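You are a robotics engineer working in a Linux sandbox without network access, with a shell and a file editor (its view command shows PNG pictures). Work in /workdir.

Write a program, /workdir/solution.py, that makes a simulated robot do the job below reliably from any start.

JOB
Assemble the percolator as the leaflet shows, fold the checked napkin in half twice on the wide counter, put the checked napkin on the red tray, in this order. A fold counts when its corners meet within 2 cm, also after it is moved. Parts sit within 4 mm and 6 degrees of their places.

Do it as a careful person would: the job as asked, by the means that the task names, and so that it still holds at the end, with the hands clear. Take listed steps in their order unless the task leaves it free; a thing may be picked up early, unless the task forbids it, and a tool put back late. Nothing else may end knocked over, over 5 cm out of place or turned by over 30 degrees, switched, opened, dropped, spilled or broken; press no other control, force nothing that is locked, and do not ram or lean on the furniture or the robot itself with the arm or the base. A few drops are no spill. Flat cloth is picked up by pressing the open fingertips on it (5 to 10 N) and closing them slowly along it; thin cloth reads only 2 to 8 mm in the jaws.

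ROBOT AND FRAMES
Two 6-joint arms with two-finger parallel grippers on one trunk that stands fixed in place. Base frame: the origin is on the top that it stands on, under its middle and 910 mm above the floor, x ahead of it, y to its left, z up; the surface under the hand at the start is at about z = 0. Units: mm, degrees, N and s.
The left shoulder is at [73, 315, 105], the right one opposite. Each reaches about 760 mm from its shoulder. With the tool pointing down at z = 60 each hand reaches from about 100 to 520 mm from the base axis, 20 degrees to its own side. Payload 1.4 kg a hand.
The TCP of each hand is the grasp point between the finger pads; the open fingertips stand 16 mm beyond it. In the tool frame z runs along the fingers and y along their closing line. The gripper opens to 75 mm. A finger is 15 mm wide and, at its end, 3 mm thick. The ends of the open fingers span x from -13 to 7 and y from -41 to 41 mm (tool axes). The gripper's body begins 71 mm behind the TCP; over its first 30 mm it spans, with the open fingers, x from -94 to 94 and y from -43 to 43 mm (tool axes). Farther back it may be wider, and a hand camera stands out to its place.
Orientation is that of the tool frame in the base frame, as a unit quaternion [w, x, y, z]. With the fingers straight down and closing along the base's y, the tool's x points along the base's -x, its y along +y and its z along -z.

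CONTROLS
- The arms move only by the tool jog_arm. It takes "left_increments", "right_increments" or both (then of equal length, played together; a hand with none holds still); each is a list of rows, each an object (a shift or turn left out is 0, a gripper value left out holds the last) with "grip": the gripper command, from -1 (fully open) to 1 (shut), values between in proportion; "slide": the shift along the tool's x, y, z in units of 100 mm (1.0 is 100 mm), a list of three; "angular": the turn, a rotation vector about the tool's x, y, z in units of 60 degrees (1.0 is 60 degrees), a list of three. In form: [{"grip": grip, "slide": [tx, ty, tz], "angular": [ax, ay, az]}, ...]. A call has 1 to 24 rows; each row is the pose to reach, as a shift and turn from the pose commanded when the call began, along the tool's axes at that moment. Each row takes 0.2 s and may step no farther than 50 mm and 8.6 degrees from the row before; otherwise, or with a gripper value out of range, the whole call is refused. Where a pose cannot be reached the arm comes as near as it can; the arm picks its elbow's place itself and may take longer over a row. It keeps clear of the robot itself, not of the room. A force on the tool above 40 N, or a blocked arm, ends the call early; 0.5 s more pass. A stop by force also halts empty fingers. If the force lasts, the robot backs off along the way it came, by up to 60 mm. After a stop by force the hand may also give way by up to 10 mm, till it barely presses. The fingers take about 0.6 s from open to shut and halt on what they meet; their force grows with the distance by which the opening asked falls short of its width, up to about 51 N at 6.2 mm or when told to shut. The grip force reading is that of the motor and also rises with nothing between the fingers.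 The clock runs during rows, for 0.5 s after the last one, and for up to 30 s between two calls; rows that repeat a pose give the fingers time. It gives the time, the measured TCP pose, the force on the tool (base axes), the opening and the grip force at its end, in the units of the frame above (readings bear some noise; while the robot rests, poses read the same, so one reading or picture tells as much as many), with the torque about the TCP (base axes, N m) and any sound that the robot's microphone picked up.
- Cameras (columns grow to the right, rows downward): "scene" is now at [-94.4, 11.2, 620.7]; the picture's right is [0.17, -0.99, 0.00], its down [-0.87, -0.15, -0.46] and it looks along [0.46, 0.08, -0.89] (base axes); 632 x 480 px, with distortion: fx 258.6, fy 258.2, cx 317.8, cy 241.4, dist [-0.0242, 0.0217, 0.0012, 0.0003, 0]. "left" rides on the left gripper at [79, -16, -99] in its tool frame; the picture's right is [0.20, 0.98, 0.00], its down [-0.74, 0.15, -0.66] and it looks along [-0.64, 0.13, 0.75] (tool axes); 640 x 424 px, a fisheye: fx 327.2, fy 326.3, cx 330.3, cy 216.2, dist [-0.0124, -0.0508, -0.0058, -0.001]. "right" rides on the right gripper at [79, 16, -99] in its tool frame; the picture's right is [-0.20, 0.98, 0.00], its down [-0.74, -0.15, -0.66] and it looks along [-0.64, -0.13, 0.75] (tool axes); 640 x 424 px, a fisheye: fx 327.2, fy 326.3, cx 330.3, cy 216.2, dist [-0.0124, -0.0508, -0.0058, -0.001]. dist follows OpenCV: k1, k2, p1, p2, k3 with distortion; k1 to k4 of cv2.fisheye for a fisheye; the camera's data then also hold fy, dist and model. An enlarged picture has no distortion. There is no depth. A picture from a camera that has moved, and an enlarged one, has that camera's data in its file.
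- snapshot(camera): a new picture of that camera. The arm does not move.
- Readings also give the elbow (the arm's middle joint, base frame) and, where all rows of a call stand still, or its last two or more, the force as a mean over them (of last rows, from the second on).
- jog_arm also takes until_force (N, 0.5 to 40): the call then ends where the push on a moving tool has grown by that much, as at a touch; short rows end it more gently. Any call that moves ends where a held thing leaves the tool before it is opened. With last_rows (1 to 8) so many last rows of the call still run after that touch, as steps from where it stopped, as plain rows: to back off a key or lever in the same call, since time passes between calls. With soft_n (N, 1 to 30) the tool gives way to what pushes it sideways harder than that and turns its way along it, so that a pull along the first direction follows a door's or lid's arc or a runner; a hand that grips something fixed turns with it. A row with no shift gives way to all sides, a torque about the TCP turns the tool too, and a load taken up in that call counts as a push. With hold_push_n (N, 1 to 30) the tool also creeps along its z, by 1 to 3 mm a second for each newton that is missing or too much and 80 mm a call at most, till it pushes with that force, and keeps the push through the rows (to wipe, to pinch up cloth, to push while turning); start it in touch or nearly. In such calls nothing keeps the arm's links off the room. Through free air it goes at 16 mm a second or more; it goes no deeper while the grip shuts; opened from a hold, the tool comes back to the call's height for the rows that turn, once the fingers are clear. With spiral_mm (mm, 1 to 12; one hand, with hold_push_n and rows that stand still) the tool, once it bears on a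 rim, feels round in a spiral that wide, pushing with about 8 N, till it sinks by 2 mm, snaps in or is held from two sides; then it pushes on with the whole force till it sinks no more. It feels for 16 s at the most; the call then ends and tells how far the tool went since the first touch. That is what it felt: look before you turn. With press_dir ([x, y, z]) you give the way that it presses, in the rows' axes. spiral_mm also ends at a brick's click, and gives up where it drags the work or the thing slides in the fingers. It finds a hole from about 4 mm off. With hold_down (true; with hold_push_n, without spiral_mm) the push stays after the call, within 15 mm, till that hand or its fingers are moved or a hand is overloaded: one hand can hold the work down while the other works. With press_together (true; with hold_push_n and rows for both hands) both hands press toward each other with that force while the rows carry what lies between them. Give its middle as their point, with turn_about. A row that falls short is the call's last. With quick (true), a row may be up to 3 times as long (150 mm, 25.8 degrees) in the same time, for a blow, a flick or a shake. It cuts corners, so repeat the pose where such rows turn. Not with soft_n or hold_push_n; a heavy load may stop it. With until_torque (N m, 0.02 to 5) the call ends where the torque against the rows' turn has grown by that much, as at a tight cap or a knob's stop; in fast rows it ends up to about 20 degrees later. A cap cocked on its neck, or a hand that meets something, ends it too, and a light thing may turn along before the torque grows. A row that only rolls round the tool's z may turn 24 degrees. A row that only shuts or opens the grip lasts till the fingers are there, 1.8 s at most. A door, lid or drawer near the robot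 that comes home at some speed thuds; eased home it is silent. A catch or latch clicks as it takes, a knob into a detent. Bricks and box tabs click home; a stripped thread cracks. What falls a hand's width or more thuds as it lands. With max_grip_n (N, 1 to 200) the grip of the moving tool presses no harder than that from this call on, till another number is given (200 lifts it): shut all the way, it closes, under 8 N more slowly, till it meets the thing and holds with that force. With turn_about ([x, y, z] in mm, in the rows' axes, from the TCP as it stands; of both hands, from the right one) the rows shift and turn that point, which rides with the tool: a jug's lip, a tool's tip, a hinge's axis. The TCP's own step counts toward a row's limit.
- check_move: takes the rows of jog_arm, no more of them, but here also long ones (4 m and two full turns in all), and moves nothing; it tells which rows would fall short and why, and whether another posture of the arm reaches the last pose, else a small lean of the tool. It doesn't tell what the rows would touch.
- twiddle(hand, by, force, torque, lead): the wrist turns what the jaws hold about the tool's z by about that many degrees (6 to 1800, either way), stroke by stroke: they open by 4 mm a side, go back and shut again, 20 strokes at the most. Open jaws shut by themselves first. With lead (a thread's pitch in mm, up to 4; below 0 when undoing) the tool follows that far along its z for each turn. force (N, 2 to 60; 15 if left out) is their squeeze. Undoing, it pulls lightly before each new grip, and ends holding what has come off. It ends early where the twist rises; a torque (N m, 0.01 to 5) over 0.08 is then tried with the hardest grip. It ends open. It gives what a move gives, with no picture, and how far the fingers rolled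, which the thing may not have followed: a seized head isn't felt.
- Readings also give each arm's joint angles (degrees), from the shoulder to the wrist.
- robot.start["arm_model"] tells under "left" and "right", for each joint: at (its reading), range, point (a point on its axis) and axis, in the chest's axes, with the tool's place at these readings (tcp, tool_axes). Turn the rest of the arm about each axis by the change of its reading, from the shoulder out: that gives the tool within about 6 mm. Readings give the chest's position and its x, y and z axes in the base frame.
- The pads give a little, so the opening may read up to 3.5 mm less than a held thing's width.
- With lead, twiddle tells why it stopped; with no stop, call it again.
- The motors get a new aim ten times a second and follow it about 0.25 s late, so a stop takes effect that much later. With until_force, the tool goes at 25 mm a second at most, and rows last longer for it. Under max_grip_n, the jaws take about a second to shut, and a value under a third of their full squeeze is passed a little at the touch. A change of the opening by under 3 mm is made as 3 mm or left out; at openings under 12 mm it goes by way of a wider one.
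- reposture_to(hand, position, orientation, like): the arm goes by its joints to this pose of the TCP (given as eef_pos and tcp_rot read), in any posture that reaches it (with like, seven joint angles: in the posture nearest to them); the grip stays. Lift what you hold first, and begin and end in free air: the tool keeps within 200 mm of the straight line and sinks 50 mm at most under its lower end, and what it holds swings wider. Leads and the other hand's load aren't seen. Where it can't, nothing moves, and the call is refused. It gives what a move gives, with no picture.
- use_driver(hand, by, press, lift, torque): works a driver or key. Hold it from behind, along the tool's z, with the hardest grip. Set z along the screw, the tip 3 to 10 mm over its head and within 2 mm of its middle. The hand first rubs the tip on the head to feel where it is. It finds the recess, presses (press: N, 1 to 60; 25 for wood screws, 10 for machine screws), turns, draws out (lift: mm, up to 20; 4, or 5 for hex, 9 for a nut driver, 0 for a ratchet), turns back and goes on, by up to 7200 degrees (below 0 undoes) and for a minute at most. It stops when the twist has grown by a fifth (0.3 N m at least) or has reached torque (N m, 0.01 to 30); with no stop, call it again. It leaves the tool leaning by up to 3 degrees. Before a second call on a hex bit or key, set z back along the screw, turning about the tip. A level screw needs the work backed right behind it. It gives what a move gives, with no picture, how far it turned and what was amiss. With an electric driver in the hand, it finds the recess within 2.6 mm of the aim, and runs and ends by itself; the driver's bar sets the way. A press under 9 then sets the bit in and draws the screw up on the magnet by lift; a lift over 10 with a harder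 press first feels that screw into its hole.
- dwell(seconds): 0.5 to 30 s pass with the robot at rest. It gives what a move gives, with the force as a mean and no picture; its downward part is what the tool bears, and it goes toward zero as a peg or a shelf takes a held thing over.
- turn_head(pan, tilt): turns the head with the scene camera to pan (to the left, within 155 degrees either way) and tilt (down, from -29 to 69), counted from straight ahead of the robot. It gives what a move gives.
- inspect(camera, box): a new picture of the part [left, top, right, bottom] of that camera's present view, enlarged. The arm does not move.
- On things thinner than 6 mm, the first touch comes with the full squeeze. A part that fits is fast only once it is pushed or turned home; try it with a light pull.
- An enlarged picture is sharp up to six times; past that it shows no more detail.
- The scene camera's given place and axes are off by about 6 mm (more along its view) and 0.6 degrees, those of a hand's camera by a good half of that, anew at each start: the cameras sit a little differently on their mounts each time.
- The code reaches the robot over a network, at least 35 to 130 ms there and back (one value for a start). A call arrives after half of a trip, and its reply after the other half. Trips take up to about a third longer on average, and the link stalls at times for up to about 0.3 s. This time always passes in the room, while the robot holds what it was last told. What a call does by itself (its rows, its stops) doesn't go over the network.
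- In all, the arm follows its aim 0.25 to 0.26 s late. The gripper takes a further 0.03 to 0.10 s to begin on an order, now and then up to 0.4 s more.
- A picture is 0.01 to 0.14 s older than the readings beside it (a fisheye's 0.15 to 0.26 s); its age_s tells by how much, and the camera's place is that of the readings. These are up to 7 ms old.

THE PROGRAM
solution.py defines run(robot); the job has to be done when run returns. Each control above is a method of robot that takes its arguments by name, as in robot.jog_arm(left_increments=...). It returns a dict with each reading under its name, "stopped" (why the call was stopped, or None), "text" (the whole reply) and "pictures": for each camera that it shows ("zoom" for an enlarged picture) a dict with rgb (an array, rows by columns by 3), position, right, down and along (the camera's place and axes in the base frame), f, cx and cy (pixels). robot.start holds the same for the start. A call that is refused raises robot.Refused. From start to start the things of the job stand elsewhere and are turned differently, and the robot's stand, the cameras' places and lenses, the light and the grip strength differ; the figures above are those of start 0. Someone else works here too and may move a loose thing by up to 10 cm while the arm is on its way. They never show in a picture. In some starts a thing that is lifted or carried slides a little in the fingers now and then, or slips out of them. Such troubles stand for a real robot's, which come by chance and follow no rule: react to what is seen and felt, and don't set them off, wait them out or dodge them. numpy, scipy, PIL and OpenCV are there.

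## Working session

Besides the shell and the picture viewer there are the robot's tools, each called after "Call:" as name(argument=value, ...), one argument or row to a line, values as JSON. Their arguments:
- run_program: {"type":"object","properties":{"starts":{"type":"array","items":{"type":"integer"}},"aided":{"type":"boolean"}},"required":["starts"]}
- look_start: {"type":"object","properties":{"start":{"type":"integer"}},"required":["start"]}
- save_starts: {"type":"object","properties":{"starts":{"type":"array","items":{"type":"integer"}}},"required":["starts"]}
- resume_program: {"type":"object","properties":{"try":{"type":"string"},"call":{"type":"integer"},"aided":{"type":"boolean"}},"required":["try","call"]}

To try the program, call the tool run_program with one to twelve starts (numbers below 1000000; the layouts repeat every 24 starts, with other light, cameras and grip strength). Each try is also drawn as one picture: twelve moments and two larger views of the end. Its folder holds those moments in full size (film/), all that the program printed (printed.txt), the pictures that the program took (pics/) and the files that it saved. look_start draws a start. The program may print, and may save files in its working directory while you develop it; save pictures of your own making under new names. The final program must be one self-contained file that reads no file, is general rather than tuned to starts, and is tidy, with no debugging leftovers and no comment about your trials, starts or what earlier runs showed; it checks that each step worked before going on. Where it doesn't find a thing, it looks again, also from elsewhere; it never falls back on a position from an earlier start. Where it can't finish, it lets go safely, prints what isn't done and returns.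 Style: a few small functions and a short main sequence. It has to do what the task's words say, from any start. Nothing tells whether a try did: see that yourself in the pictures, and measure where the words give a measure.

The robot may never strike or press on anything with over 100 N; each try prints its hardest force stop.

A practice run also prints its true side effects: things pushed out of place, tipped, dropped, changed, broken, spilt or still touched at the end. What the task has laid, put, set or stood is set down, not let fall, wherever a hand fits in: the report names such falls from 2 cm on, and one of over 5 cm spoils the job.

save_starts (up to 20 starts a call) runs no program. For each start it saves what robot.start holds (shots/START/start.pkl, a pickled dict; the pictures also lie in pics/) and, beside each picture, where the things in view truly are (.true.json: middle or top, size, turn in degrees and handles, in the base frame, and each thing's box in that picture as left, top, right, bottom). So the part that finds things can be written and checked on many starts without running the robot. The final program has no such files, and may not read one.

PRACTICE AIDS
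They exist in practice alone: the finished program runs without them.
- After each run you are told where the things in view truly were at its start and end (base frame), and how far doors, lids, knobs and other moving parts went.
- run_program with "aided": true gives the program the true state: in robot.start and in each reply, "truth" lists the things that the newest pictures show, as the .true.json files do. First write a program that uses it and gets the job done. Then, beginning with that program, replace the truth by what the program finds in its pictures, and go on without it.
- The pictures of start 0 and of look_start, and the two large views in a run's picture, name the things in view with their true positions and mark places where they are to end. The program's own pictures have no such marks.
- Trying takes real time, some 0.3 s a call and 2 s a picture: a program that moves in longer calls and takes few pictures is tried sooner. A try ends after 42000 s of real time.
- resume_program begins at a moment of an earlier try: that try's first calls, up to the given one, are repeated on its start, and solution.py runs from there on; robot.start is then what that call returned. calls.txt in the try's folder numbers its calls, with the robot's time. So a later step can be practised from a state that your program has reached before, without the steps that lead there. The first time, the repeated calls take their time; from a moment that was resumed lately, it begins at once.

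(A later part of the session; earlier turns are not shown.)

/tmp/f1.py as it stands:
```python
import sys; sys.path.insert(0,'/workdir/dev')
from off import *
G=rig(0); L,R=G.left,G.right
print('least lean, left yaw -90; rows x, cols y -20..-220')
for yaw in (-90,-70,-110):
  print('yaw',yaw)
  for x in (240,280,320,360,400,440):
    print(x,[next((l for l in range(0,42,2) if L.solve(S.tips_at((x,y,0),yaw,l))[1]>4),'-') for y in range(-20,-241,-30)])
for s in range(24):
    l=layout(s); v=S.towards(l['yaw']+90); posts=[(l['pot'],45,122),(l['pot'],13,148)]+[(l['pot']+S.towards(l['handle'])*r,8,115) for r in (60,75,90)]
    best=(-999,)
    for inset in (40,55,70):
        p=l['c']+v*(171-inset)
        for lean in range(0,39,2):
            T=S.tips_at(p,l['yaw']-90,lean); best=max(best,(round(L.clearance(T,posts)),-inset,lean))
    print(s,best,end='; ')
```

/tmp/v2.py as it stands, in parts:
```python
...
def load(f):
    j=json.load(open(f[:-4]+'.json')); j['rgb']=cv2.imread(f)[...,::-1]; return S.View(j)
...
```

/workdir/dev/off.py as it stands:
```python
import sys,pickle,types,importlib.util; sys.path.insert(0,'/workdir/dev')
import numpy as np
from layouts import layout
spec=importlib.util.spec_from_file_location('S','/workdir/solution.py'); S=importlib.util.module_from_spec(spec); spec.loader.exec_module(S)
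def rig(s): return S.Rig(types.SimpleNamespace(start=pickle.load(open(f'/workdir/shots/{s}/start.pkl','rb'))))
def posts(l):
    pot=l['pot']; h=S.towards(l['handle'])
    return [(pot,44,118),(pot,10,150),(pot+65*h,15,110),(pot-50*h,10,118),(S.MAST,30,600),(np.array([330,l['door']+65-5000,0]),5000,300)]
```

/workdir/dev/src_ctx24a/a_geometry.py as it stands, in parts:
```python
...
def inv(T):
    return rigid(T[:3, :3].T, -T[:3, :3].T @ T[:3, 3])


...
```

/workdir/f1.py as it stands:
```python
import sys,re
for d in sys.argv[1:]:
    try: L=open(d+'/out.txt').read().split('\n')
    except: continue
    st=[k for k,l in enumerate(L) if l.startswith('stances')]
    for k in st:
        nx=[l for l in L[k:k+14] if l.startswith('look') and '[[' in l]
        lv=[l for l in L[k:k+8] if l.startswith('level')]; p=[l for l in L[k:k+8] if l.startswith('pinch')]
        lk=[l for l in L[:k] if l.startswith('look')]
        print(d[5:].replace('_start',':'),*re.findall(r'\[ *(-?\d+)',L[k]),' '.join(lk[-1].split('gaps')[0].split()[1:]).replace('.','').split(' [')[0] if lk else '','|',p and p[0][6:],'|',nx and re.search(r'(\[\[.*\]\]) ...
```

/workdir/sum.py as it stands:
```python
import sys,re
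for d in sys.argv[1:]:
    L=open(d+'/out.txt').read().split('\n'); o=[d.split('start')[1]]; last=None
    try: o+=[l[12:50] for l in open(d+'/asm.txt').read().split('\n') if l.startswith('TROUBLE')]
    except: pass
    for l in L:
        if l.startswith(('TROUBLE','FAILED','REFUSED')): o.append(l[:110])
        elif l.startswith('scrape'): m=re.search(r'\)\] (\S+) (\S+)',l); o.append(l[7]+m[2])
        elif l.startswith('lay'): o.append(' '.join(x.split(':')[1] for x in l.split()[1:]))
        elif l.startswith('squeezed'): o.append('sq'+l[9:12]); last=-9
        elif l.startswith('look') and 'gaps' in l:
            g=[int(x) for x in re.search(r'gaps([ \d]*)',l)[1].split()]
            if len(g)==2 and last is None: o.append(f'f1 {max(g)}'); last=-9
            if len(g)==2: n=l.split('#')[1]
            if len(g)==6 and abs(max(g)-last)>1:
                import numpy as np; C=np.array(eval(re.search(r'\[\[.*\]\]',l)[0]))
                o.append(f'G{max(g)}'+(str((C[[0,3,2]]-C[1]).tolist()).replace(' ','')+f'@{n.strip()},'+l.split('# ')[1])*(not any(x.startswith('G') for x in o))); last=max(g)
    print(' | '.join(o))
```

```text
truly, at the end (base frame, mm): percolator middle [419.0, 35.0, 58.0], turned -173.0 degrees; pump stem middle [414.0, 209.0, 56.0], turned -82.0 degrees; coil spring middle [350.0, 265.0, 12.0], turned -82.0 degrees; coffee strainer middle [403.0, 335.0, 22.0], turned -82.0 degrees; spreader disc middle [272.0, 317.0, 10.0], turned -82.0 degrees; percolator lid middle [296.0, 195.0, 24.0], turned -82.0 degrees; checked napkin middle [348.0, -254.0, 4.0], its own corners [[274.0, -324.0, 12.0], [271.0, -335.0, 1.0], [265.0, -332.0, 2.0], [273.0, -323.0, 11.0]], 26% lying open; wide counter top [350.0, -30.0, 0.0], turned -90.0 degrees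; red tray top [346.0, 261.0, 4.0], turned -82.0 degrees; microwave time dial middle [186.0, -568.0, 149.0], turned to 0.0 degrees (shut 0.0, open 330.0); red tray middle [346.0, 261.0, 6.0], turned -82.0 degrees; microwave door middle [431.0, -593.0, 144.0], turned to 0.0 degrees (shut 0.0, open 100.0); microwave stop button middle [208.0, -577.0, 47.0], slid to -0.0 (shut 0.0, open 2.0)
truly, parts that move: microwave door turns from 0 (shut) to 100 (open) degrees: 0 at the start, 0 to 0 on the way, 0 at the end; microwave time dial turns from 0 (shut) to 330 (open) degrees: 0 at the start, 0 to 0 on the way, 0 at the end; microwave stop button slides from 0 (shut) to 2 (open) mm: -0 at the start, -0 to -0 on the way, -0 at the end; microwave start button slides from 0 (shut) to 2 (open) mm: -0 at the start, -0 to -0 on the way, -0 at the end; microwave turntable turns from 0 (shut) to 90 (open) degrees: 0 at the start, 0 to 0 on the way, 0 at the end; toaster cancel button slides from 0 (shut) to 2 (open) mm: -0 at the start, -0 to -0 on the way, -0 at the end; back bar stool seat turns from -90 (shut) to 90 (open) degrees: 0 at the start, 0 to 0 on the way, 0 at the end

start 167: the program ran to its end; ended at 382 s after 294 calls; force stops 0; side effects: none; picture: runs/166_start167/film.png
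truly, at the start (base frame, mm): percolator middle [350.0, 80.0, 58.0], turned 179.0 degrees; pump stem middle [251.0, 299.0, 56.0], turned 170.0 degrees; coil spring middle [323.0, 344.0, 12.0], turned 170.0 degrees; coffee strainer middle [374.0, 272.0, 22.0], turned 170.0 degrees; spreader disc middle [396.0, 403.0, 10.0], turned 170.0 degrees; percolator lid middle [272.0, 415.0, 24.0], turned 170.0 degrees; checked napkin middle [400.0, -146.0, 0.0], its own corners [[220.0, 28.0, 1.0], [229.0, -316.0, 1.0], [571.0, -312.0, 1.0], [562.0, 31.0, 1.0]], 100% lying open; wide counter top [400.0, 70.0, 0.0], turned -90.0 degrees; red tray top [320.0, 348.0, 4.0], turned 170.0 degrees; red tray middle [320.0, 348.0, 6.0], turned 170.0 degrees; microwave door middle [481.0, -493.0, 144.0], turned to 0.0 degrees (shut 0.0, open 100.0); microwave time dial middle [236.0, -468.0, 149.0], turned to 0.0 degrees (shut 0.0, open 330.0); microwave stop button middle [258.0, -477.0, 47.0], slid to -0.0 (shut 0.0, open 2.0); microwave start button middle [214.0, -477.0, 47.0], slid to -0.0 (shut 0.0, open 2.0); percolator leaflet middle [717.0, 97.0, 133.0], turned -101.0 degrees; microwave turntable middle [472.0, -663.0, 49.0], turned to 0.0 degrees (shut 0.0, open 90.0)
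truly, at the end (base frame, mm): percolator middle [350.0, 80.0, 58.0], turned 179.0 degrees; pump stem middle [251.0, 299.0, 56.0], turned 170.0 degrees; coil spring middle [323.0, 344.0, 12.0], turned 170.0 degrees; coffee strainer middle [374.0, 272.0, 22.0], turned 170.0 degrees; spreader disc middle [396.0, 403.0, 10.0], turned 170.0 degrees; percolator lid middle [272.0, 415.0, 24.0], turned 170.0 degrees; checked napkin middle [344.0, -231.0, 6.0], its own corners [[261.0, -251.0, 10.0], [265.0, -294.0, 1.0], [253.0, -288.0, 1.0], [255.0, -287.0, 12.0]], 27% lying open; wide counter top [400.0, 70.0, 0.0], turned -90.0 degrees; red tray top [320.0, 348.0, 4.0], turned 170.0 degrees; microwave time dial middle [236.0, -468.0, 149.0], turned to 0.0 degrees (shut 0.0, open 330.0); microwave door middle [481.0, -493.0, 144.0], turned to 0.0 degrees (shut 0.0, open 100.0); microwave stop button middle [258.0, -477.0, 47.0], slid to -0.0 (shut 0.0, open 2.0); microwave start button middle [214.0, -477.0, 47.0], slid to -0.0 (shut 0.0, open 2.0); glass dish middle [425.0, -678.0, 296.0], turned 180.0 degrees; red tray middle [320.0, 348.0, 6.0], turned 170.0 degrees
truly, parts that move: microwave door turns from 0 (shut) to 100 (open) degrees: 0 at the start, 0 to 0 on the way, 0 at the end; microwave time dial turns from 0 (shut) to 330 (open) degrees: 0 at the start, 0 to 0 on the way, 0 at the end; microwave stop button slides from 0 (shut) to 2 (open) mm: -0 at the start, -0 to -0 on the way, -0 at the end; microwave start button slides from 0 (shut) to 2 (open) mm: -0 at the start, -0 to -0 on the way, -0 at the end; microwave turntable turns from 0 (shut) to 90 (open) degrees: 0 at the start, 0 to 0 on the way, 0 at the end; toaster cancel button slides from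 0 (shut) to 2 (open) mm: -0 at the start, -0 to -0 on the way, -0 at the end; toaster browning dial turns from 0 (shut) to 250 (open) degrees: 100 at the start, 100 to 100 on the way, 100 at the end

start 168: the program ran to its end; ended at 325 s after 231 calls; force stops 0; side effects: none; picture: runs/166_start168/film.png
truly, at the start (base frame, mm): percolator middle [365.0, 108.0, 58.0], turned 176.0 degrees; pump stem middle [224.0, 380.0, 56.0], turned 122.0 degrees; coil spring middle [305.0, 354.0, 12.0], turned 122.0 degrees; coffee strainer middle [285.0, 269.0, 22.0], turned 122.0 degrees; spreader disc middle [397.0, 338.0, 10.0], turned 122.0 degrees; percolator lid middle [326.0, 440.0, 24.0], turned 122.0 degrees; checked napkin middle [422.0, -206.0, 0.0], its own corners [[238.0, -36.0, 1.0], [255.0, -379.0, 1.0], [597.0, -368.0, 1.0], [579.0, -26.0, 1.0]], 100% lying open; wide counter top [400.0, 70.0, 0.0], turned -90.0 degrees; red tray top [307.0, 360.0, 4.0], turned 122.0 degrees; red tray middle [307.0, 360.0, 6.0], turned 122.0 degrees; microwave door middle [481.0, -493.0, 144.0], turned to 0.0 degrees (shut 0.0, open 100.0); microwave time dial middle [236.0, -468.0, 149.0], turned to 0.0 degrees (shut 0.0, open 330.0); microwave stop button middle [258.0, -477.0, 47.0], slid to -0.0 (shut 0.0, open 2.0); microwave start button middle [214.0, -477.0, 47.0], slid to -0.0 (shut 0.0, open 2.0); orange t-shirt middle [195.0, 794.0, 2.0], its own corners (two of the hem, then the upper outer ends) [[362.0, 1025.0, 2.0], [29.0, 1025.0, 2.0], [-57.0, 679.0, 3.0], [447.0, 679.0, 3.0]], the middle of its top edge [195.0, 591.0, 2.0], 100% lying open; microwave turntable middle [472.0, -663.0, 49.0], turned to 0.0 degrees (shut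 0.0, open 90.0)
truly, at the end (base frame, mm): percolator middle [365.0, 108.0, 58.0], turned 176.0 degrees; pump stem middle [224.0, 380.0, 56.0], turned 122.0 degrees; coil spring middle [305.0, 354.0, 12.0], turned 122.0 degrees; coffee strainer middle [285.0, 269.0, 22.0], turned 122.0 degrees; spreader disc middle [397.0, 338.0, 10.0], turned 122.0 degrees; percolator lid middle [326.0, 440.0, 24.0], turned 122.0 degrees; checked napkin middle [348.0, -170.0, 5.0], its own corners [[292.0, -259.0, 13.0], [286.0, -258.0, 1.0], [278.0, -257.0, 1.0], [297.0, -255.0, 9.0]], 28% lying open; wide counter top [400.0, 70.0, 0.0], turned -90.0 degrees; red tray top [307.0, 360.0, 4.0], turned 122.0 degrees; microwave time dial middle [236.0, -468.0, 149.0], turned to 0.0 degrees (shut 0.0, open 330.0); microwave door middle [481.0, -493.0, 144.0], turned to 0.0 degrees (shut 0.0, open 100.0); microwave stop button middle [258.0, -477.0, 47.0], slid to -0.0 (shut 0.0, open 2.0); red tray middle [307.0, 360.0, 6.0], turned 122.0 degrees; microwave start button middle [214.0, -477.0, 47.0], slid to -0.0 (shut 0.0, open 2.0); glass dish middle [425.0, -678.0, 296.0], turned 180.0 degrees
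truly, parts that move: microwave door turns from 0 (shut) to 100 (open) degrees: 0 at the start, 0 to 0 on the way, 0 at the end; microwave time dial turns from 0 (shut) to 330 (open) degrees: 0 at the start, 0 to 0 on the way, 0 at the end; microwave stop button slides from 0 (shut) to 2 (open) mm: -0 at the start, -0 to -0 on the way, -0 at the end; microwave start button slides from 0 (shut) to 2 (open) mm: -0 at the start, -0 to -0 on the way, -0 at the end; microwave turntable turns from 0 (shut) to 90 (open) degrees: 0 at the start, 0 to 0 on the way, 0 at the end; toaster cancel button slides from 0 (shut) to 2 (open) mm: -0 at the start, -0 to -0 on the way, -0 at the end; toaster browning dial turns from 0 (shut) to 250 (open) degrees: 100 at the start, 100 to 100 on the way, 100 at the end

start 170: the program ran to its end; ended at 313 s after 235 calls; force stops 0; side effects: none; picture: runs/166_start170/film.png
truly, at the start (base frame, mm): percolator middle [431.0, 58.0, 58.0], turned 157.0 degrees; pump stem middle [255.0, 235.0, 56.0], turned 179.0 degrees; coil spring middle [320.0, 289.0, 12.0], turned 179.0 degrees; coffee strainer middle [381.0, 226.0, 22.0], turned 179.0 degrees; spreader disc middle [383.0, 358.0, 10.0], turned 179.0 degrees; percolator lid middle [259.0, 353.0, 24.0], turned 179.0 degrees; checked napkin middle [412.0, -269.0, 0.0], its own corners [[240.0, -87.0, 1.0], [234.0, -430.0, 1.0], [575.0, -442.0, 1.0], [582.0, -100.0, 1.0]], 100% lying open; wide counter top [400.0, 20.0, 0.0], turned -90.0 degrees; red tray top [316.0, 294.0, 4.0], turned 179.0 degrees; red tray middle [316.0, 294.0, 6.0], turned 179.0 degrees; microwave door middle [481.0, -543.0, 144.0], turned to 0.0 degrees (shut 0.0, open 100.0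); microwave time dial middle [236.0, -518.0, 149.0], turned to 0.0 degrees (shut 0.0, open 330.0); microwave stop button middle [258.0, -527.0, 47.0], slid to -0.0 (shut 0.0, open 2.0); microwave start button middle [214.0, -527.0, 47.0], slid to -0.0 (shut 0.0, open 2.0); percolator leaflet middle [741.0, 104.0, 133.0], turned -89.0 degrees; splint basket middle [630.0, 630.0, 43.0], turned -180.0 degrees
truly, at the end (base frame, mm): percolator middle [431.0, 58.0, 58.0], turned 157.0 degrees; pump stem middle [255.0, 235.0, 56.0], turned 179.0 degrees; coil spring middle [320.0, 289.0, 12.0], turned 179.0 degrees; coffee strainer middle [381.0, 226.0, 22.0], turned 179.0 degrees; spreader disc middle [383.0, 358.0, 10.0], turned 179.0 degrees; percolator lid middle [259.0, 353.0, 24.0], turned 179.0 degrees; checked napkin middle [354.0, -213.0, 4.0], its own corners [[283.0, -293.0, 11.0], [279.0, -294.0, 1.0], [271.0, -291.0, 2.0], [281.0, -289.0, 12.0]], 27% lying open; wide counter top [400.0, 20.0, 0.0], turned -90.0 degrees; red tray top [316.0, 294.0, 4.0], turned 179.0 degrees; microwave time dial middle [236.0, -518.0, 149.0], turned to 0.0 degrees (shut 0.0, open 330.0); microwave door middle [481.0, -543.0, 144.0], turned to 0.0 degrees (shut 0.0, open 100.0); red tray middle [316.0, 294.0, 6.0], turned 179.0 degrees; microwave stop button middle [258.0, -527.0, 47.0], slid to -0.0 (shut 0.0, open 2.0); microwave start button middle [214.0, -527.0, 47.0], slid to -0.0 (shut 0.0, open 2.0)
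truly, parts that move: microwave door turns from 0 (shut) to 100 (open) degrees: 0 at the start, 0 to 0 on the way, 0 at the end; microwave time dial turns from 0 (shut) to 330 (open) degrees: 0 at the start, 0 to 0 on the way, 0 at the end; microwave stop button slides from 0 (shut) to 2 (open) mm: -0 at the start, -0 to -0 on the way, -0 at the end; microwave start button slides from 0 (shut) to 2 (open) mm: -0 at the start, -0 to -0 on the way, -0 at the end; microwave turntable turns from 0 (shut) to 90 (open) degrees: 0 at the start, 0 to 0 on the way, 0 at the end; toaster cancel button slides from 0 (shut) to 2 (open) mm: -0 at the start, -0 to -0 on the way, -0 at the end; toaster browning dial turns from 0 (shut) to 250 (open) degrees: 100 at the start, 100 to 100 on the way, 100 at the end

start 206: the program ran to its end; ended at 336 s after 258 calls; force stops 0; side effects: none; picture: runs/166_start206/film.png
truly, at the start (base frame, mm): percolator middle [438.0, 12.0, 58.0], turned 94.0 degrees; pump stem middle [498.0, 330.0, 56.0], turned 14.0 degrees; coil spring middle [449.0, 260.0, 12.0], turned 14.0 degrees; coffee strainer middle [374.0, 305.0, 22.0], turned 14.0 degrees; spreader disc middle [406.0, 177.0, 10.0], turned 14.0 degrees; percolator lid middle [524.0, 215.0, 24.0], turned 14.0 degrees; checked napkin middle [421.0, -301.0, 0.0], its own corners [[258.0, -111.0, 1.0], [235.0, -453.0, 1.0], [575.0, -483.0, 1.0], [599.0, -141.0, 1.0]], 100% lying open; wide counter top [400.0, -30.0, 0.0], turned -90.0 degrees; red tray top [454.0, 257.0, 4.0], turned 14.0 degrees; red tray middle [454.0, 257.0, 6.0], turned 14.0 degrees; microwave door middle [481.0, -593.0, 144.0], turned to 0.0 degrees (shut 0.0, open 100.0);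 microwave time dial middle [236.0, -568.0, 149.0], turned to 0.0 degrees (shut 0.0, open 330.0); microwave stop button middle [258.0, -577.0, 47.0], slid to -0.0 (shut 0.0, open 2.0); microwave start button middle [214.0, -577.0, 47.0], slid to -0.0 (shut 0.0, open 2.0); splint basket middle [630.0, 580.0, 43.0], turned -180.0 degrees; percolator leaflet middle [737.0, -13.0, 133.0], turned -90.0 degrees
truly, at the end (base frame, mm): percolator middle [438.0, 12.0, 58.0], turned 94.0 degrees; pump stem middle [498.0, 330.0, 56.0], turned 14.0 degrees; coil spring middle [449.0, 260.0, 12.0], turned 14.0 degrees; coffee strainer middle [374.0, 305.0, 22.0], turned 14.0 degrees; spreader disc middle [406.0, 177.0, 10.0], turned 14.0 degrees; percolator lid middle [524.0, 215.0, 24.0], turned 14.0 degrees; checked napkin middle [323.0, -238.0, 6.0], its own corners [[247.0, -306.0, 9.0], [247.0, -307.0, 1.0], [240.0, -307.0, 2.0], [239.0, -303.0, 16.0]], 28% lying open; wide counter top [400.0, -30.0, 0.0], turned -90.0 degrees; red tray top [454.0, 257.0, 4.0], turned 14.0 degrees; microwave time dial middle [236.0, -568.0, 149.0], turned to 0.0 degrees (shut 0.0, open 330.0); red tray middle [454.0, 257.0, 6.0], turned 14.0 degrees; microwave door middle [481.0, -593.0, 144.0], turned to 0.0 degrees (shut 0.0, open 100.0); microwave stop button middle [258.0, -577.0, 47.0], slid to -0.0 (shut 0.0, open 2.0)
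truly, parts that move: microwave door turns from 0 (shut) to 100 (open) degrees: 0 at the start, 0 to 0 on the way, 0 at the end; microwave time dial turns from 0 (shut) to 330 (open) degrees: 0 at the start, 0 to 0 on the way, 0 at the end; microwave stop button slides from 0 (shut) to 2 (open) mm: -0 at the start, -0 to -0 on the way, -0 at the end; microwave start button slides from 0 (shut) to 2 (open) mm: -0 at the start, -0 to -0 on the way, -0 at the end; toaster cancel button slides from 0 (shut) to 2 (open) mm: -0 at the start, -0 to -0 on the way, -0 at the end; microwave turntable turns from 0 (shut) to 90 (open) degrees: 0 at the start, 0 to 0 on the way, 0 at the end; toaster browning dial turns from 0 (shut) to 250 (open) degrees: 100 at the start, 100 to 100 on the way, 100 at the end; toaster lever slides from 0 (shut) to 76 (open) mm: -0 at the start, -0 to -0 on the way, -0 at the end

start 214: the program ran to its end; ended at 358 s after 268 calls; force stops 0; side effects: none; picture: runs/166_start214/film.png
truly, at the start (base frame, mm): percolator middle [402.0, 104.0, 58.0], turned -158.0 degrees; pump stem middle [337.0, 450.0, 56.0], turned 35.0 degrees; coil spring middle [316.0, 368.0, 12.0], turned 35.0 degrees; coffee strainer middle [230.0, 383.0, 22.0], turned 35.0 degrees; spreader disc middle [305.0, 275.0, 10.0], turned 35.0 degrees; percolator lid middle [403.0, 352.0, 24.0], turned 35.0 degrees; checked napkin middle [356.0, -162.0, 0.0], its own corners [[171.0, 7.0, 1.0], [190.0, -336.0, 1.0], [531.0, -324.0, 1.0], [513.0, 19.0, 1.0]], 100% lying open; wide counter top [400.0, 70.0, 0.0], turned -90.0 degrees; red tray top [322.0, 367.0, 4.0], turned 35.0 degrees; microwave door middle [481.0, -493.0, 144.0], turned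 to 0.0 degrees (shut 0.0, open 100.0); red tray middle [322.0, 367.0, 6.0], turned 35.0 degrees; microwave time dial middle [236.0, -468.0, 149.0], turned to 0.0 degrees (shut 0.0, open 330.0); microwave stop button middle [258.0, -477.0, 47.0], slid to -0.0 (shut 0.0, open 2.0); microwave start button middle [214.0, -477.0, 47.0], slid to -0.0 (shut 0.0, open 2.0); orange t-shirt middle [195.0, 794.0, 2.0], its own corners (two of the hem, then the upper outer ends) [[362.0, 1025.0, 2.0], [29.0, 1025.0, 2.0], [-57.0, 679.0, 3.0], [447.0, 679.0, 3.0]], the middle of its top edge [195.0, 591.0, 2.0], 100% lying open; microwave turntable middle [472.0, -663.0, 49.0], turned to 0.0 degrees (shut 0.0, open 90.0)
truly, at the end (base frame, mm): percolator middle [402.0, 104.0, 58.0], turned -158.0 degrees; pump stem middle [337.0, 450.0, 56.0], turned 35.0 degrees; coil spring middle [316.0, 368.0, 12.0], turned 35.0 degrees; coffee strainer middle [230.0, 383.0, 22.0], turned 35.0 degrees; spreader disc middle [305.0, 275.0, 10.0], turned 35.0 degrees; percolator lid middle [403.0, 352.0, 24.0], turned 35.0 degrees; checked napkin middle [288.0, -199.0, 5.0], its own corners [[186.0, -246.0, 7.0], [219.0, -260.0, 1.0], [198.0, -251.0, 1.0], [182.0, -244.0, 15.0]], 30% lying open; wide counter top [400.0, 70.0, 0.0], turned -90.0 degrees; red tray top [322.0, 367.0, 4.0], turned 35.0 degrees; microwave time dial middle [236.0, -468.0, 149.0], turned to 0.0 degrees (shut 0.0, open 330.0); microwave door middle [481.0, -493.0, 144.0], turned to 0.0 degrees (shut 0.0, open 100.0); microwave stop button middle [258.0, -477.0, 47.0], slid to -0.0 (shut 0.0, open 2.0); microwave start button middle [214.0, -477.0, 47.0], slid to -0.0 (shut 0.0, open 2.0); glass dish middle [425.0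, -678.0, 296.0], turned 180.0 degrees; red tray middle [322.0, 367.0, 6.0], turned 35.0 degrees
truly, parts that move: microwave door turns from 0 (shut) to 100 (open) degrees: 0 at the start, 0 to 0 on the way, 0 at the end; microwave time dial turns from 0 (shut) to 330 (open) degrees: 0 at the start, 0 to 0 on the way, 0 at the end; microwave stop button slides from 0 (shut) to 2 (open) mm: -0 at the start, -0 to -0 on the way, -0 at the end; microwave start button slides from 0 (shut) to 2 (open) mm: -0 at the start, -0 to -0 on the way, -0 at the end; microwave turntable turns from 0 (shut) to 90 (open) degrees: 0 at the start, 0 to 0 on the way, 0 at the end; toaster cancel button slides from 0 (shut) to 2 (open) mm: -0 at the start, -0 to -0 on the way, -0 at the end; toaster browning dial turns from 0 (shut) to 250 (open) degrees: 100 at the start, 100 to 100 on the way, 100 at the end
```

```bash
cd /workdir; python3 sum.py runs/166_* | cut -c1-170; for d in runs/166_*; do python3 f1.py $d; grep '^gath' $d/out.txt; done
```

```text
160 | f1 11 | r47 | l43 | 233/127 25=5,7 | G16[[2,11],[1,12],[-6,2]]@142,224
167 | f1 26 | r30 | r50 | l23 | 212/131 189/132 25=4,8 | G44[[-16,40],[-11,4],[-13,3]]@180,293
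168 | f1 11 | r46 | l35 | 232/129 22=3,-2 | G21[[6,-2],[11,1],[-8,2]]@149,230
170 | f1 9 | r47 | l42 | 224/129 24=6,12 | G15[[4,1],[1,5],[-9,2]]@150,234
174 | f1 35 | r56 | l40 | 225/129 19=-4,-14 | G140[[51,-28],[89,104],[7,9]]@165,250
194 | f1 30 | r16 | r44 | l34 | 221/129 32=7,3 | G28[[2,-3],[-4,21],[2,5]]@156,265
205 | f1 19 | r49 | l40 | 256/129 28=9,10 | G24[[-3,10],[9,4],[-14,5]]@122,207
206 | f1 6 | r36 | l-18 | l37 | 230/128 28=13,1 | G17[[0,1],[-9,3],[-7,-1]]@150,257
207 | f1 10 | r46 | l20 | 250/128 184/132 10=-11,-6 | G31[[-3,3],[2,-2],[-23,-5]]@159,241
213 | f1 16 | r53 | l43 | 246/129 23=2,-5 | G19[[-4,-7],[4,-10],[-12,-3]]@135,216
214 | f1 12 | r41 | l11 | l33 | 234/129 176/130 41=14,6 34=13,11 | G43[[-36,1],[-41,2],[-23,1]]@143,267
215 | f1 48 | r8 | r5 | r19 | r9 | r7 | TROUBLE fold the fingers do not catch the corner | r3 | r14 | r24 | r28 | r22 | TROUBLE fold the fingers do not catch the corner |
166:160 0 0 [ 279 -239] 0 | 1.90 1.90 | [[-3,-6],[-8,-7]]
gath l e3.4 t-1.0 -1,-1,-0/0.6 4,0,-7/0.5 10,0,-14/0.4 23,1,-21/-0.1
gath r e-3.9 t-1.2 2,4,2/-0.4 10,5,-1/-0.5 17,6,-6/-0.2 27,6,-14/-0.5
166:167 20 -15 [ 431 -223] 4 | 2.60 1.90 | [[-7,-14],[17,-19]]
gath l e3.5 t-1.0 -2,2,0/0.1 12,6,1/0.2 23,9,1/0.6 49,10,-25/0.5
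gath r e-4.7 t-1.3 6,8,3/0.9 15,10,1/0.8 22,11,-3/1.0 26,13,-15/0.7
166:168 10 -20 [ 390 -240] 3 | 1.90 2.30 | [[-4,-10],[1,-11]]
gath l e-2.3 t-0.5 -0,-1,0/-0.5 6,1,-2/-0.7 14,1,-7/-0.4 19,4,-22/-0.5
gath r e-0.2 t-1.1 5,6,6/0.7 14,9,2/0.6 22,11,-2/0.7 27,11,-14/0.6
166:170 5 -15 [ 335 -244] -2 | 1.80 2.00 | [[-4,-7],[-3,-8]]
gath l e0.3 t-0.9 0,2,-0/-0.2 8,5,-3/-0.3 17,8,-6/-0.1 31,7,-13/-0.3
gath r e0.6 t-1.1 4,5,3/0.1 14,8,2/0.1 23,11,-2/0.4 30,10,-11/0.3
166:174 0 0 [ 282 -134] -1 | 1.90 1.90 | [[-11,7],[-34,7]]
gath l e2.8 t-1.2 -2,2,-0/-0.1 6,2,-6/0.2 11,2,-12/0.2 16,4,-28/0.3
gath r e-4.1 t-1.4 3,6,1/-0.1 11,7,-3/-0.1 17,7,-8/0.1 26,7,-19/0.1
166:194 10 -25 [ 343 -270] -1 | 1.60 2.20 | [[-4,3],[-30,3]]
gath l e1.2 t-0.9 4,5,2/-0.6 14,7,1/-0.8 27,10,-3/-0.4 51,13,-22/-0.0
gath r e-1.7 t-1.0 5,8,6/0.1 14,10,2/-0.1 21,12,-3/-0.0 30,12,-9/-0.1
166:205 25 0 [ 425 -165] -5 | 1.90 2.40 | [[-12,-15],[8,-16]]
gath l e2.6 t-1.1 12,10,4/0.3 21,12,6/0.2 28,13,2/0.3 38,13,-7/-0.2
gath r e-1.9 t-1.1 3,3,1/-0.2 13,6,-2/-0.2 19,7,-7/0.0 25,8,-18/-0.1
166:206 20 -20 [ 330 -316] -6 | [] | [[1,-6],[0,-6]]
gath l e2.0 t-1.2 1,3,-1/-0.4 10,6,-2/-0.4 17,6,-7/-0.2 28,5,-15/-0.9
gath r e-2.2 t-1.1 6,4,6/-0.9 17,7,3/-1.0 25,8,-2/-0.9 30,8,-13/-1.1
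166:207 5 -30 [ 313 -226] -11 | 1.70 2.30 | [[-1,-10],[-1,-10]]
gath l e2.3 t-0.9 -0,1,-0/-0.2 6,1,-4/-0.1 14,3,-8/-0.1 27,4,-15/-0.5
gath r e-4.1 t-1.1 4,6,3/0.7 11,7,-2/0.7 18,7,-8/0.6 26,6,-16/0.3
166:213 25 -20 [ 356 -310] -3 | 1.90 1.90 | [[2,-11],[7,-15]]
gath l e3.1 t-1.1 6,5,4/0.4 16,9,5/0.4 26,12,2/1.0 38,11,-7/0.2
gath r e-1.2 t-1.0 6,8,6/-0.2 15,11,3/-0.1 24,14,-1/0.3 33,13,-11/0.1
166:214 0 -5 [ 294 -149] 2 | 2.30 2.00 | [[-8,-9],[1,-11]]
gath l e3.8 t-1.0 -2,0,0/0.3 5,0,-6/0.4 11,0,-12/0.4 24,0,-17/0.3
gath r e-3.5 t-1.2 4,3,1/-0.1 12,4,-2/0.1 22,7,-5/0.7 30,6,-13/0.5
166:215 10 -5 [ 413 -188] 2 | 1.60 1.80 | [[-4,-31],[37,-31]]
gath l e0.5 t-0.9 -1,1,0/-0.4 7,2,1/-0.4 14,3,3/-0.2 30,4,1/-0.3
gath r e-2.9 t-1.1 5,7,2/0.7 14,8,-0/0.5 21,10,-4/0.8 26,11,-17/0.5
```

```bash
cd /workdir && cat > /tmp/u.py <<'E'
import cv2,glob,numpy as np,sys
rows=[]
for s in sys.argv[2:]:
    fs=sorted(glob.glob(f'runs/{sys.argv[1]}_start{s}/s*_u.jpg'))[:5]
    ims=[cv2.resize(cv2.imread(f)[60:330,170:490],(320,270)) for f in fs]
    cv2.putText(ims[0],s,(5,20),0,.7,(0,0,255),2); rows.append(np.hstack(ims))
cv2.imwrite('pics/m.png',np.vstack(rows))
E
python3 /tmp/u.py 166 167 194 174 215 206; sed -n '/    def push/,/    def level/p' dev/src/b_robot.py; sed -n '/    def jog/,/    def settle/p' dev/src/b_robot.py
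```

```text
    def push(self, arm, force, rows, **options):
        """Press straight down with that force for so many rows."""
        self.jog({arm: [jog_row(np.eye(4), None)] * rows}, hold_push_n=force, press_dir=downward(arm), **options)

    def level(self, arms, force):
    def jog(self, rows, **options):
        """Play the rows, and tell whether all of them ran. Cloth that springs off the pads merely ends the call."""
        try:
            reply = self.robot.jog_arm(**{arm.side + '_increments': r for arm, r in rows.items()}, **options)
        except self.robot.Refused as refusal:
            say('REFUSED', str(refusal)[:200])  # dbg
            raise Trouble(str(refusal))
        for arm in self.arms:
            arm.update(reply)
        self.clicked |= bool(re.search('^heard.*(snap|click)', reply['text'], re.MULTILINE))
        notes = [l[:230] for l in reply['text'].split('\n') if 'reach' in l or 'leant' in l or l.startswith('heard')]  # dbg
        if reply['stopped'] or notes: say('NOTE', str(reply['stopped'])[:130], notes)  # dbg
        if reply['stopped'] and not (self.on_cloth and 'left the tool' in reply['stopped']):
            raise Trouble(reply['stopped'])
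        return not reply['stopped']

    def go(self, paths, step=40, turn=8, width=None, **options):
        """Lead the arms together through their true poses, by at most `step` mm and `turn` degrees a row."""
        arms = list(paths)
        origin = now = [arm.read for arm in arms]
        rows, stages = [], list(zip(*(path if isinstance(path, list) else [path] for path in paths.values())))
        for goals in stages:
            gaps = np.array([gap(T, arm.chain(arm.solve(goal)[0])[0]) for arm, T, goal in zip(arms, now, goals)])
            n = int(max(*norm(gaps[:, :3]) / step, *np.degrees(norm(gaps[:, 3:])) / turn)) + 1
            rows += [[nudge(T, d * (i + 1) / n) for T, d in zip(now, gaps)] for i in range(n)]
            now = rows[-1]
        while rows:
            batch = {arm: [jog_row(inv(origin[k]) @ row[k], width) for row in rows[:24]] for k, arm in enumerate(arms)}
            if self.jog(batch, **options):
                origin, rows = rows[:24][-1], rows[24:]
            else:
                passed = np.argmin([norm(gap(arms[0].pose, goals[0])) for goals in stages])
                return self.go(dict(zip(arms, map(list, zip(*stages[passed:])))), step, turn, width, **options)

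    def settle(self, goals, tolerance=1.5, **options):
```

View /workdir/pics/m.png

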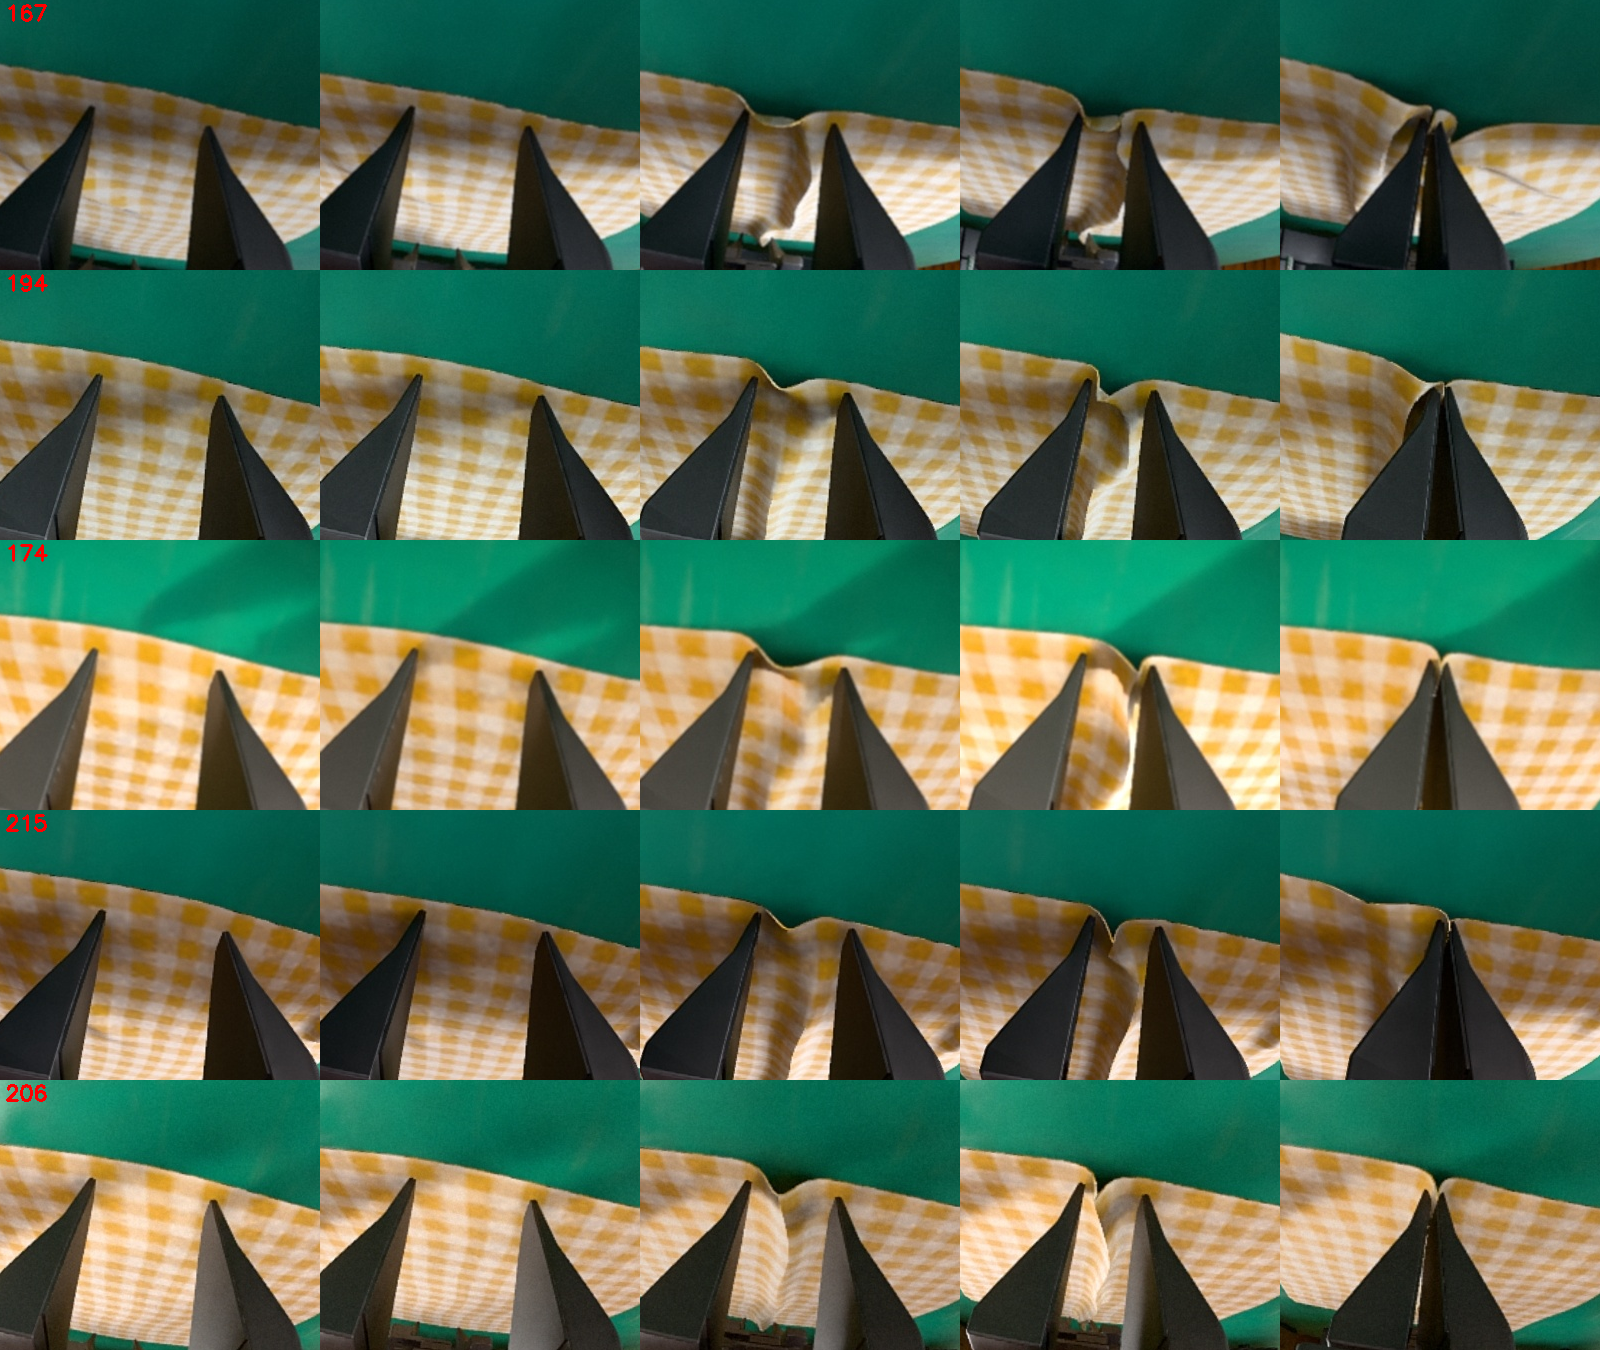

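```bash
cd /workdir; sed -n '/    def settle/,/    def push/p' dev/src/b_robot.py
```

```text
    def settle(self, goals, tolerance=1.5, **options):
        """Go to the goals, and make up for what the soft joints fall short by."""
        self.go(goals, **options)
        for _ in range(2):
            short = {arm: T for arm, T in goals.items()
                     if norm(gap(arm.pose, T) * [1, 1, 1, 100, 100, 100]) > tolerance}
            if short:
                self.go(short)

    def jaws(self, arm, *widths):
        self.jog({arm: [jog_row(np.eye(4), width) for width in widths]})

    def push(self, arm, force, rows, **options):
```

```bash
cd /workdir && ls runs/166_start215 | head -30 | tr '\n' ' '; sed -n '50,56p' runs/166_start215/calls.txt | cut -c1-200; ls runs/166_start215/pics | head -40 | tr '\n' ' '; cat runs/166_start215/pics/$(ls runs/166_start215/pics | grep 'left.json' | sed -n 6p) | cut -c1-400
```

```text
calls.txt f001_pot.jpg f002_pot.jpg f003_pot.jpg f004_pot.jpg f005_pot.jpg film film.png out.txt pics printed.txt s004_look.jpg s013_look.jpg s016_look.jpg s066_look.jpg s082_look.jpg s093_u.jpg s099_u.jpg s112_u.jpg s115_o.jpg s116_o.jpg s116_u.jpg s120_u.jpg s132_e.jpg s135_look.jpg s136_look.jpg s187_look.jpg s204_a.jpg s206_b.jpg s211_c.jpg 50 60.9 s jog_arm
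51 61.9 s jog_arm
52 63.0 s jog_arm
53 64.0 s jog_arm
54 65.0 s jog_arm
55 66.1 s jog_arm
56 67.1 s jog_arm
000_left.json 000_left.png 000_right.json 000_right.png 000_scene.json 000_scene.png 005_zoom.json 005_zoom.png 008_left.json 008_left.png 009_left.json 009_left.png 012_left.json 012_left.png 016_zoom.json 016_zoom.png 017_zoom.json 017_zoom.png 018_zoom.json 018_zoom.png 019_zoom.json 019_zoom.png 020_zoom.json 020_zoom.png 021_zoom.json 021_zoom.png 025_right.json 025_right.png 079_zoom.json 079_zoom.png 083_right.json 083_right.png 099_zoom.json 099_zoom.png 103_right.json 103_right.png 104_left.json 104_left.png 105_right.json 105_right.png {"position": [392.6, 47.9, 134.9], "right": [0.9578, 0.2857, -0.0339], "down": [0.2078, -0.6054, 0.7683], "along": [0.199, -0.7429, -0.6392], "f": 327.2, "cx": 330.3, "cy": 216.2, "fy": 326.3, "dist": [-0.0124, -0.0508, -0.0058, -0.001], "model": "fisheye", "age_s": 0.172}
```

```bash
cd /workdir && cat > /tmp/z.py <<'E'
import json,glob,numpy as np,cv2,sys
R0=np.array([[0.20,0.98,0],[-0.74,0.15,-0.66],[-0.64,0.13,0.75]]).T
for d in sorted(glob.glob(f'runs/{sys.argv[1]}_*')):
    us=sorted(glob.glob(d+'/s*_u.jpg'))[:5]; ps=sorted(glob.glob(d+'/pics/*_left.png')); P=[cv2.resize(cv2.imread(p),(160,106),interpolation=cv2.INTER_AREA).astype(float) for p in ps]; o=[]
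    for u in us:
        im=cv2.resize(cv2.imread(u),(160,106),interpolation=cv2.INTER_AREA); k=np.argmin([np.abs(p-im).mean() for p in P]); j=json.load(open(ps[k][:-3]+'json'))
        R=np.array([j['right'],j['down'],j['along']]).T@np.linalg.inv(R0); o.append(np.array(j['position'])+R@np.array([-79,16,115]))
    o=np.array(o); print(d[-3:],*[str((p-o[1]).round().astype(int).tolist()).replace(' ','') for p in o[[0,2,3,4]]])
E
python3 /tmp/z.py 166
```

```text
160 [1,0,7] [1,0,-1] [0,0,-1] [1,-1,0]
167 [-3,5,6] [5,-9,-1] [8,-13,-1] [9,-15,0]
168 [-1,2,7] [2,-6,-1] [2,-9,0] [5,-11,2]
170 [-2,2,8] [3,-5,0] [5,-8,1] [5,-9,1]
174 [-1,3,9] [1,0,0] [1,-1,0] [2,-1,1]
194 [-5,6,4] [2,-4,0] [4,-8,0] [8,-10,1]
205 [-9,9,5] [2,-3,0] [3,-5,0] [3,-5,1]
206 [-3,9,1] [2,-5,-1] [1,-7,0] [1,-7,1]
207 [-1,2,6] [0,-3,0] [1,-7,0] [2,-7,0]
213 [-5,14,4] [3,-9,0] [7,-16,0] [5,-16,0]
214 [0,1,7] [0,0,0] [0,-1,-1] [0,-1,0]
215 [-1,0,11] [1,-1,0] [1,-2,0] [3,-4,1]
```

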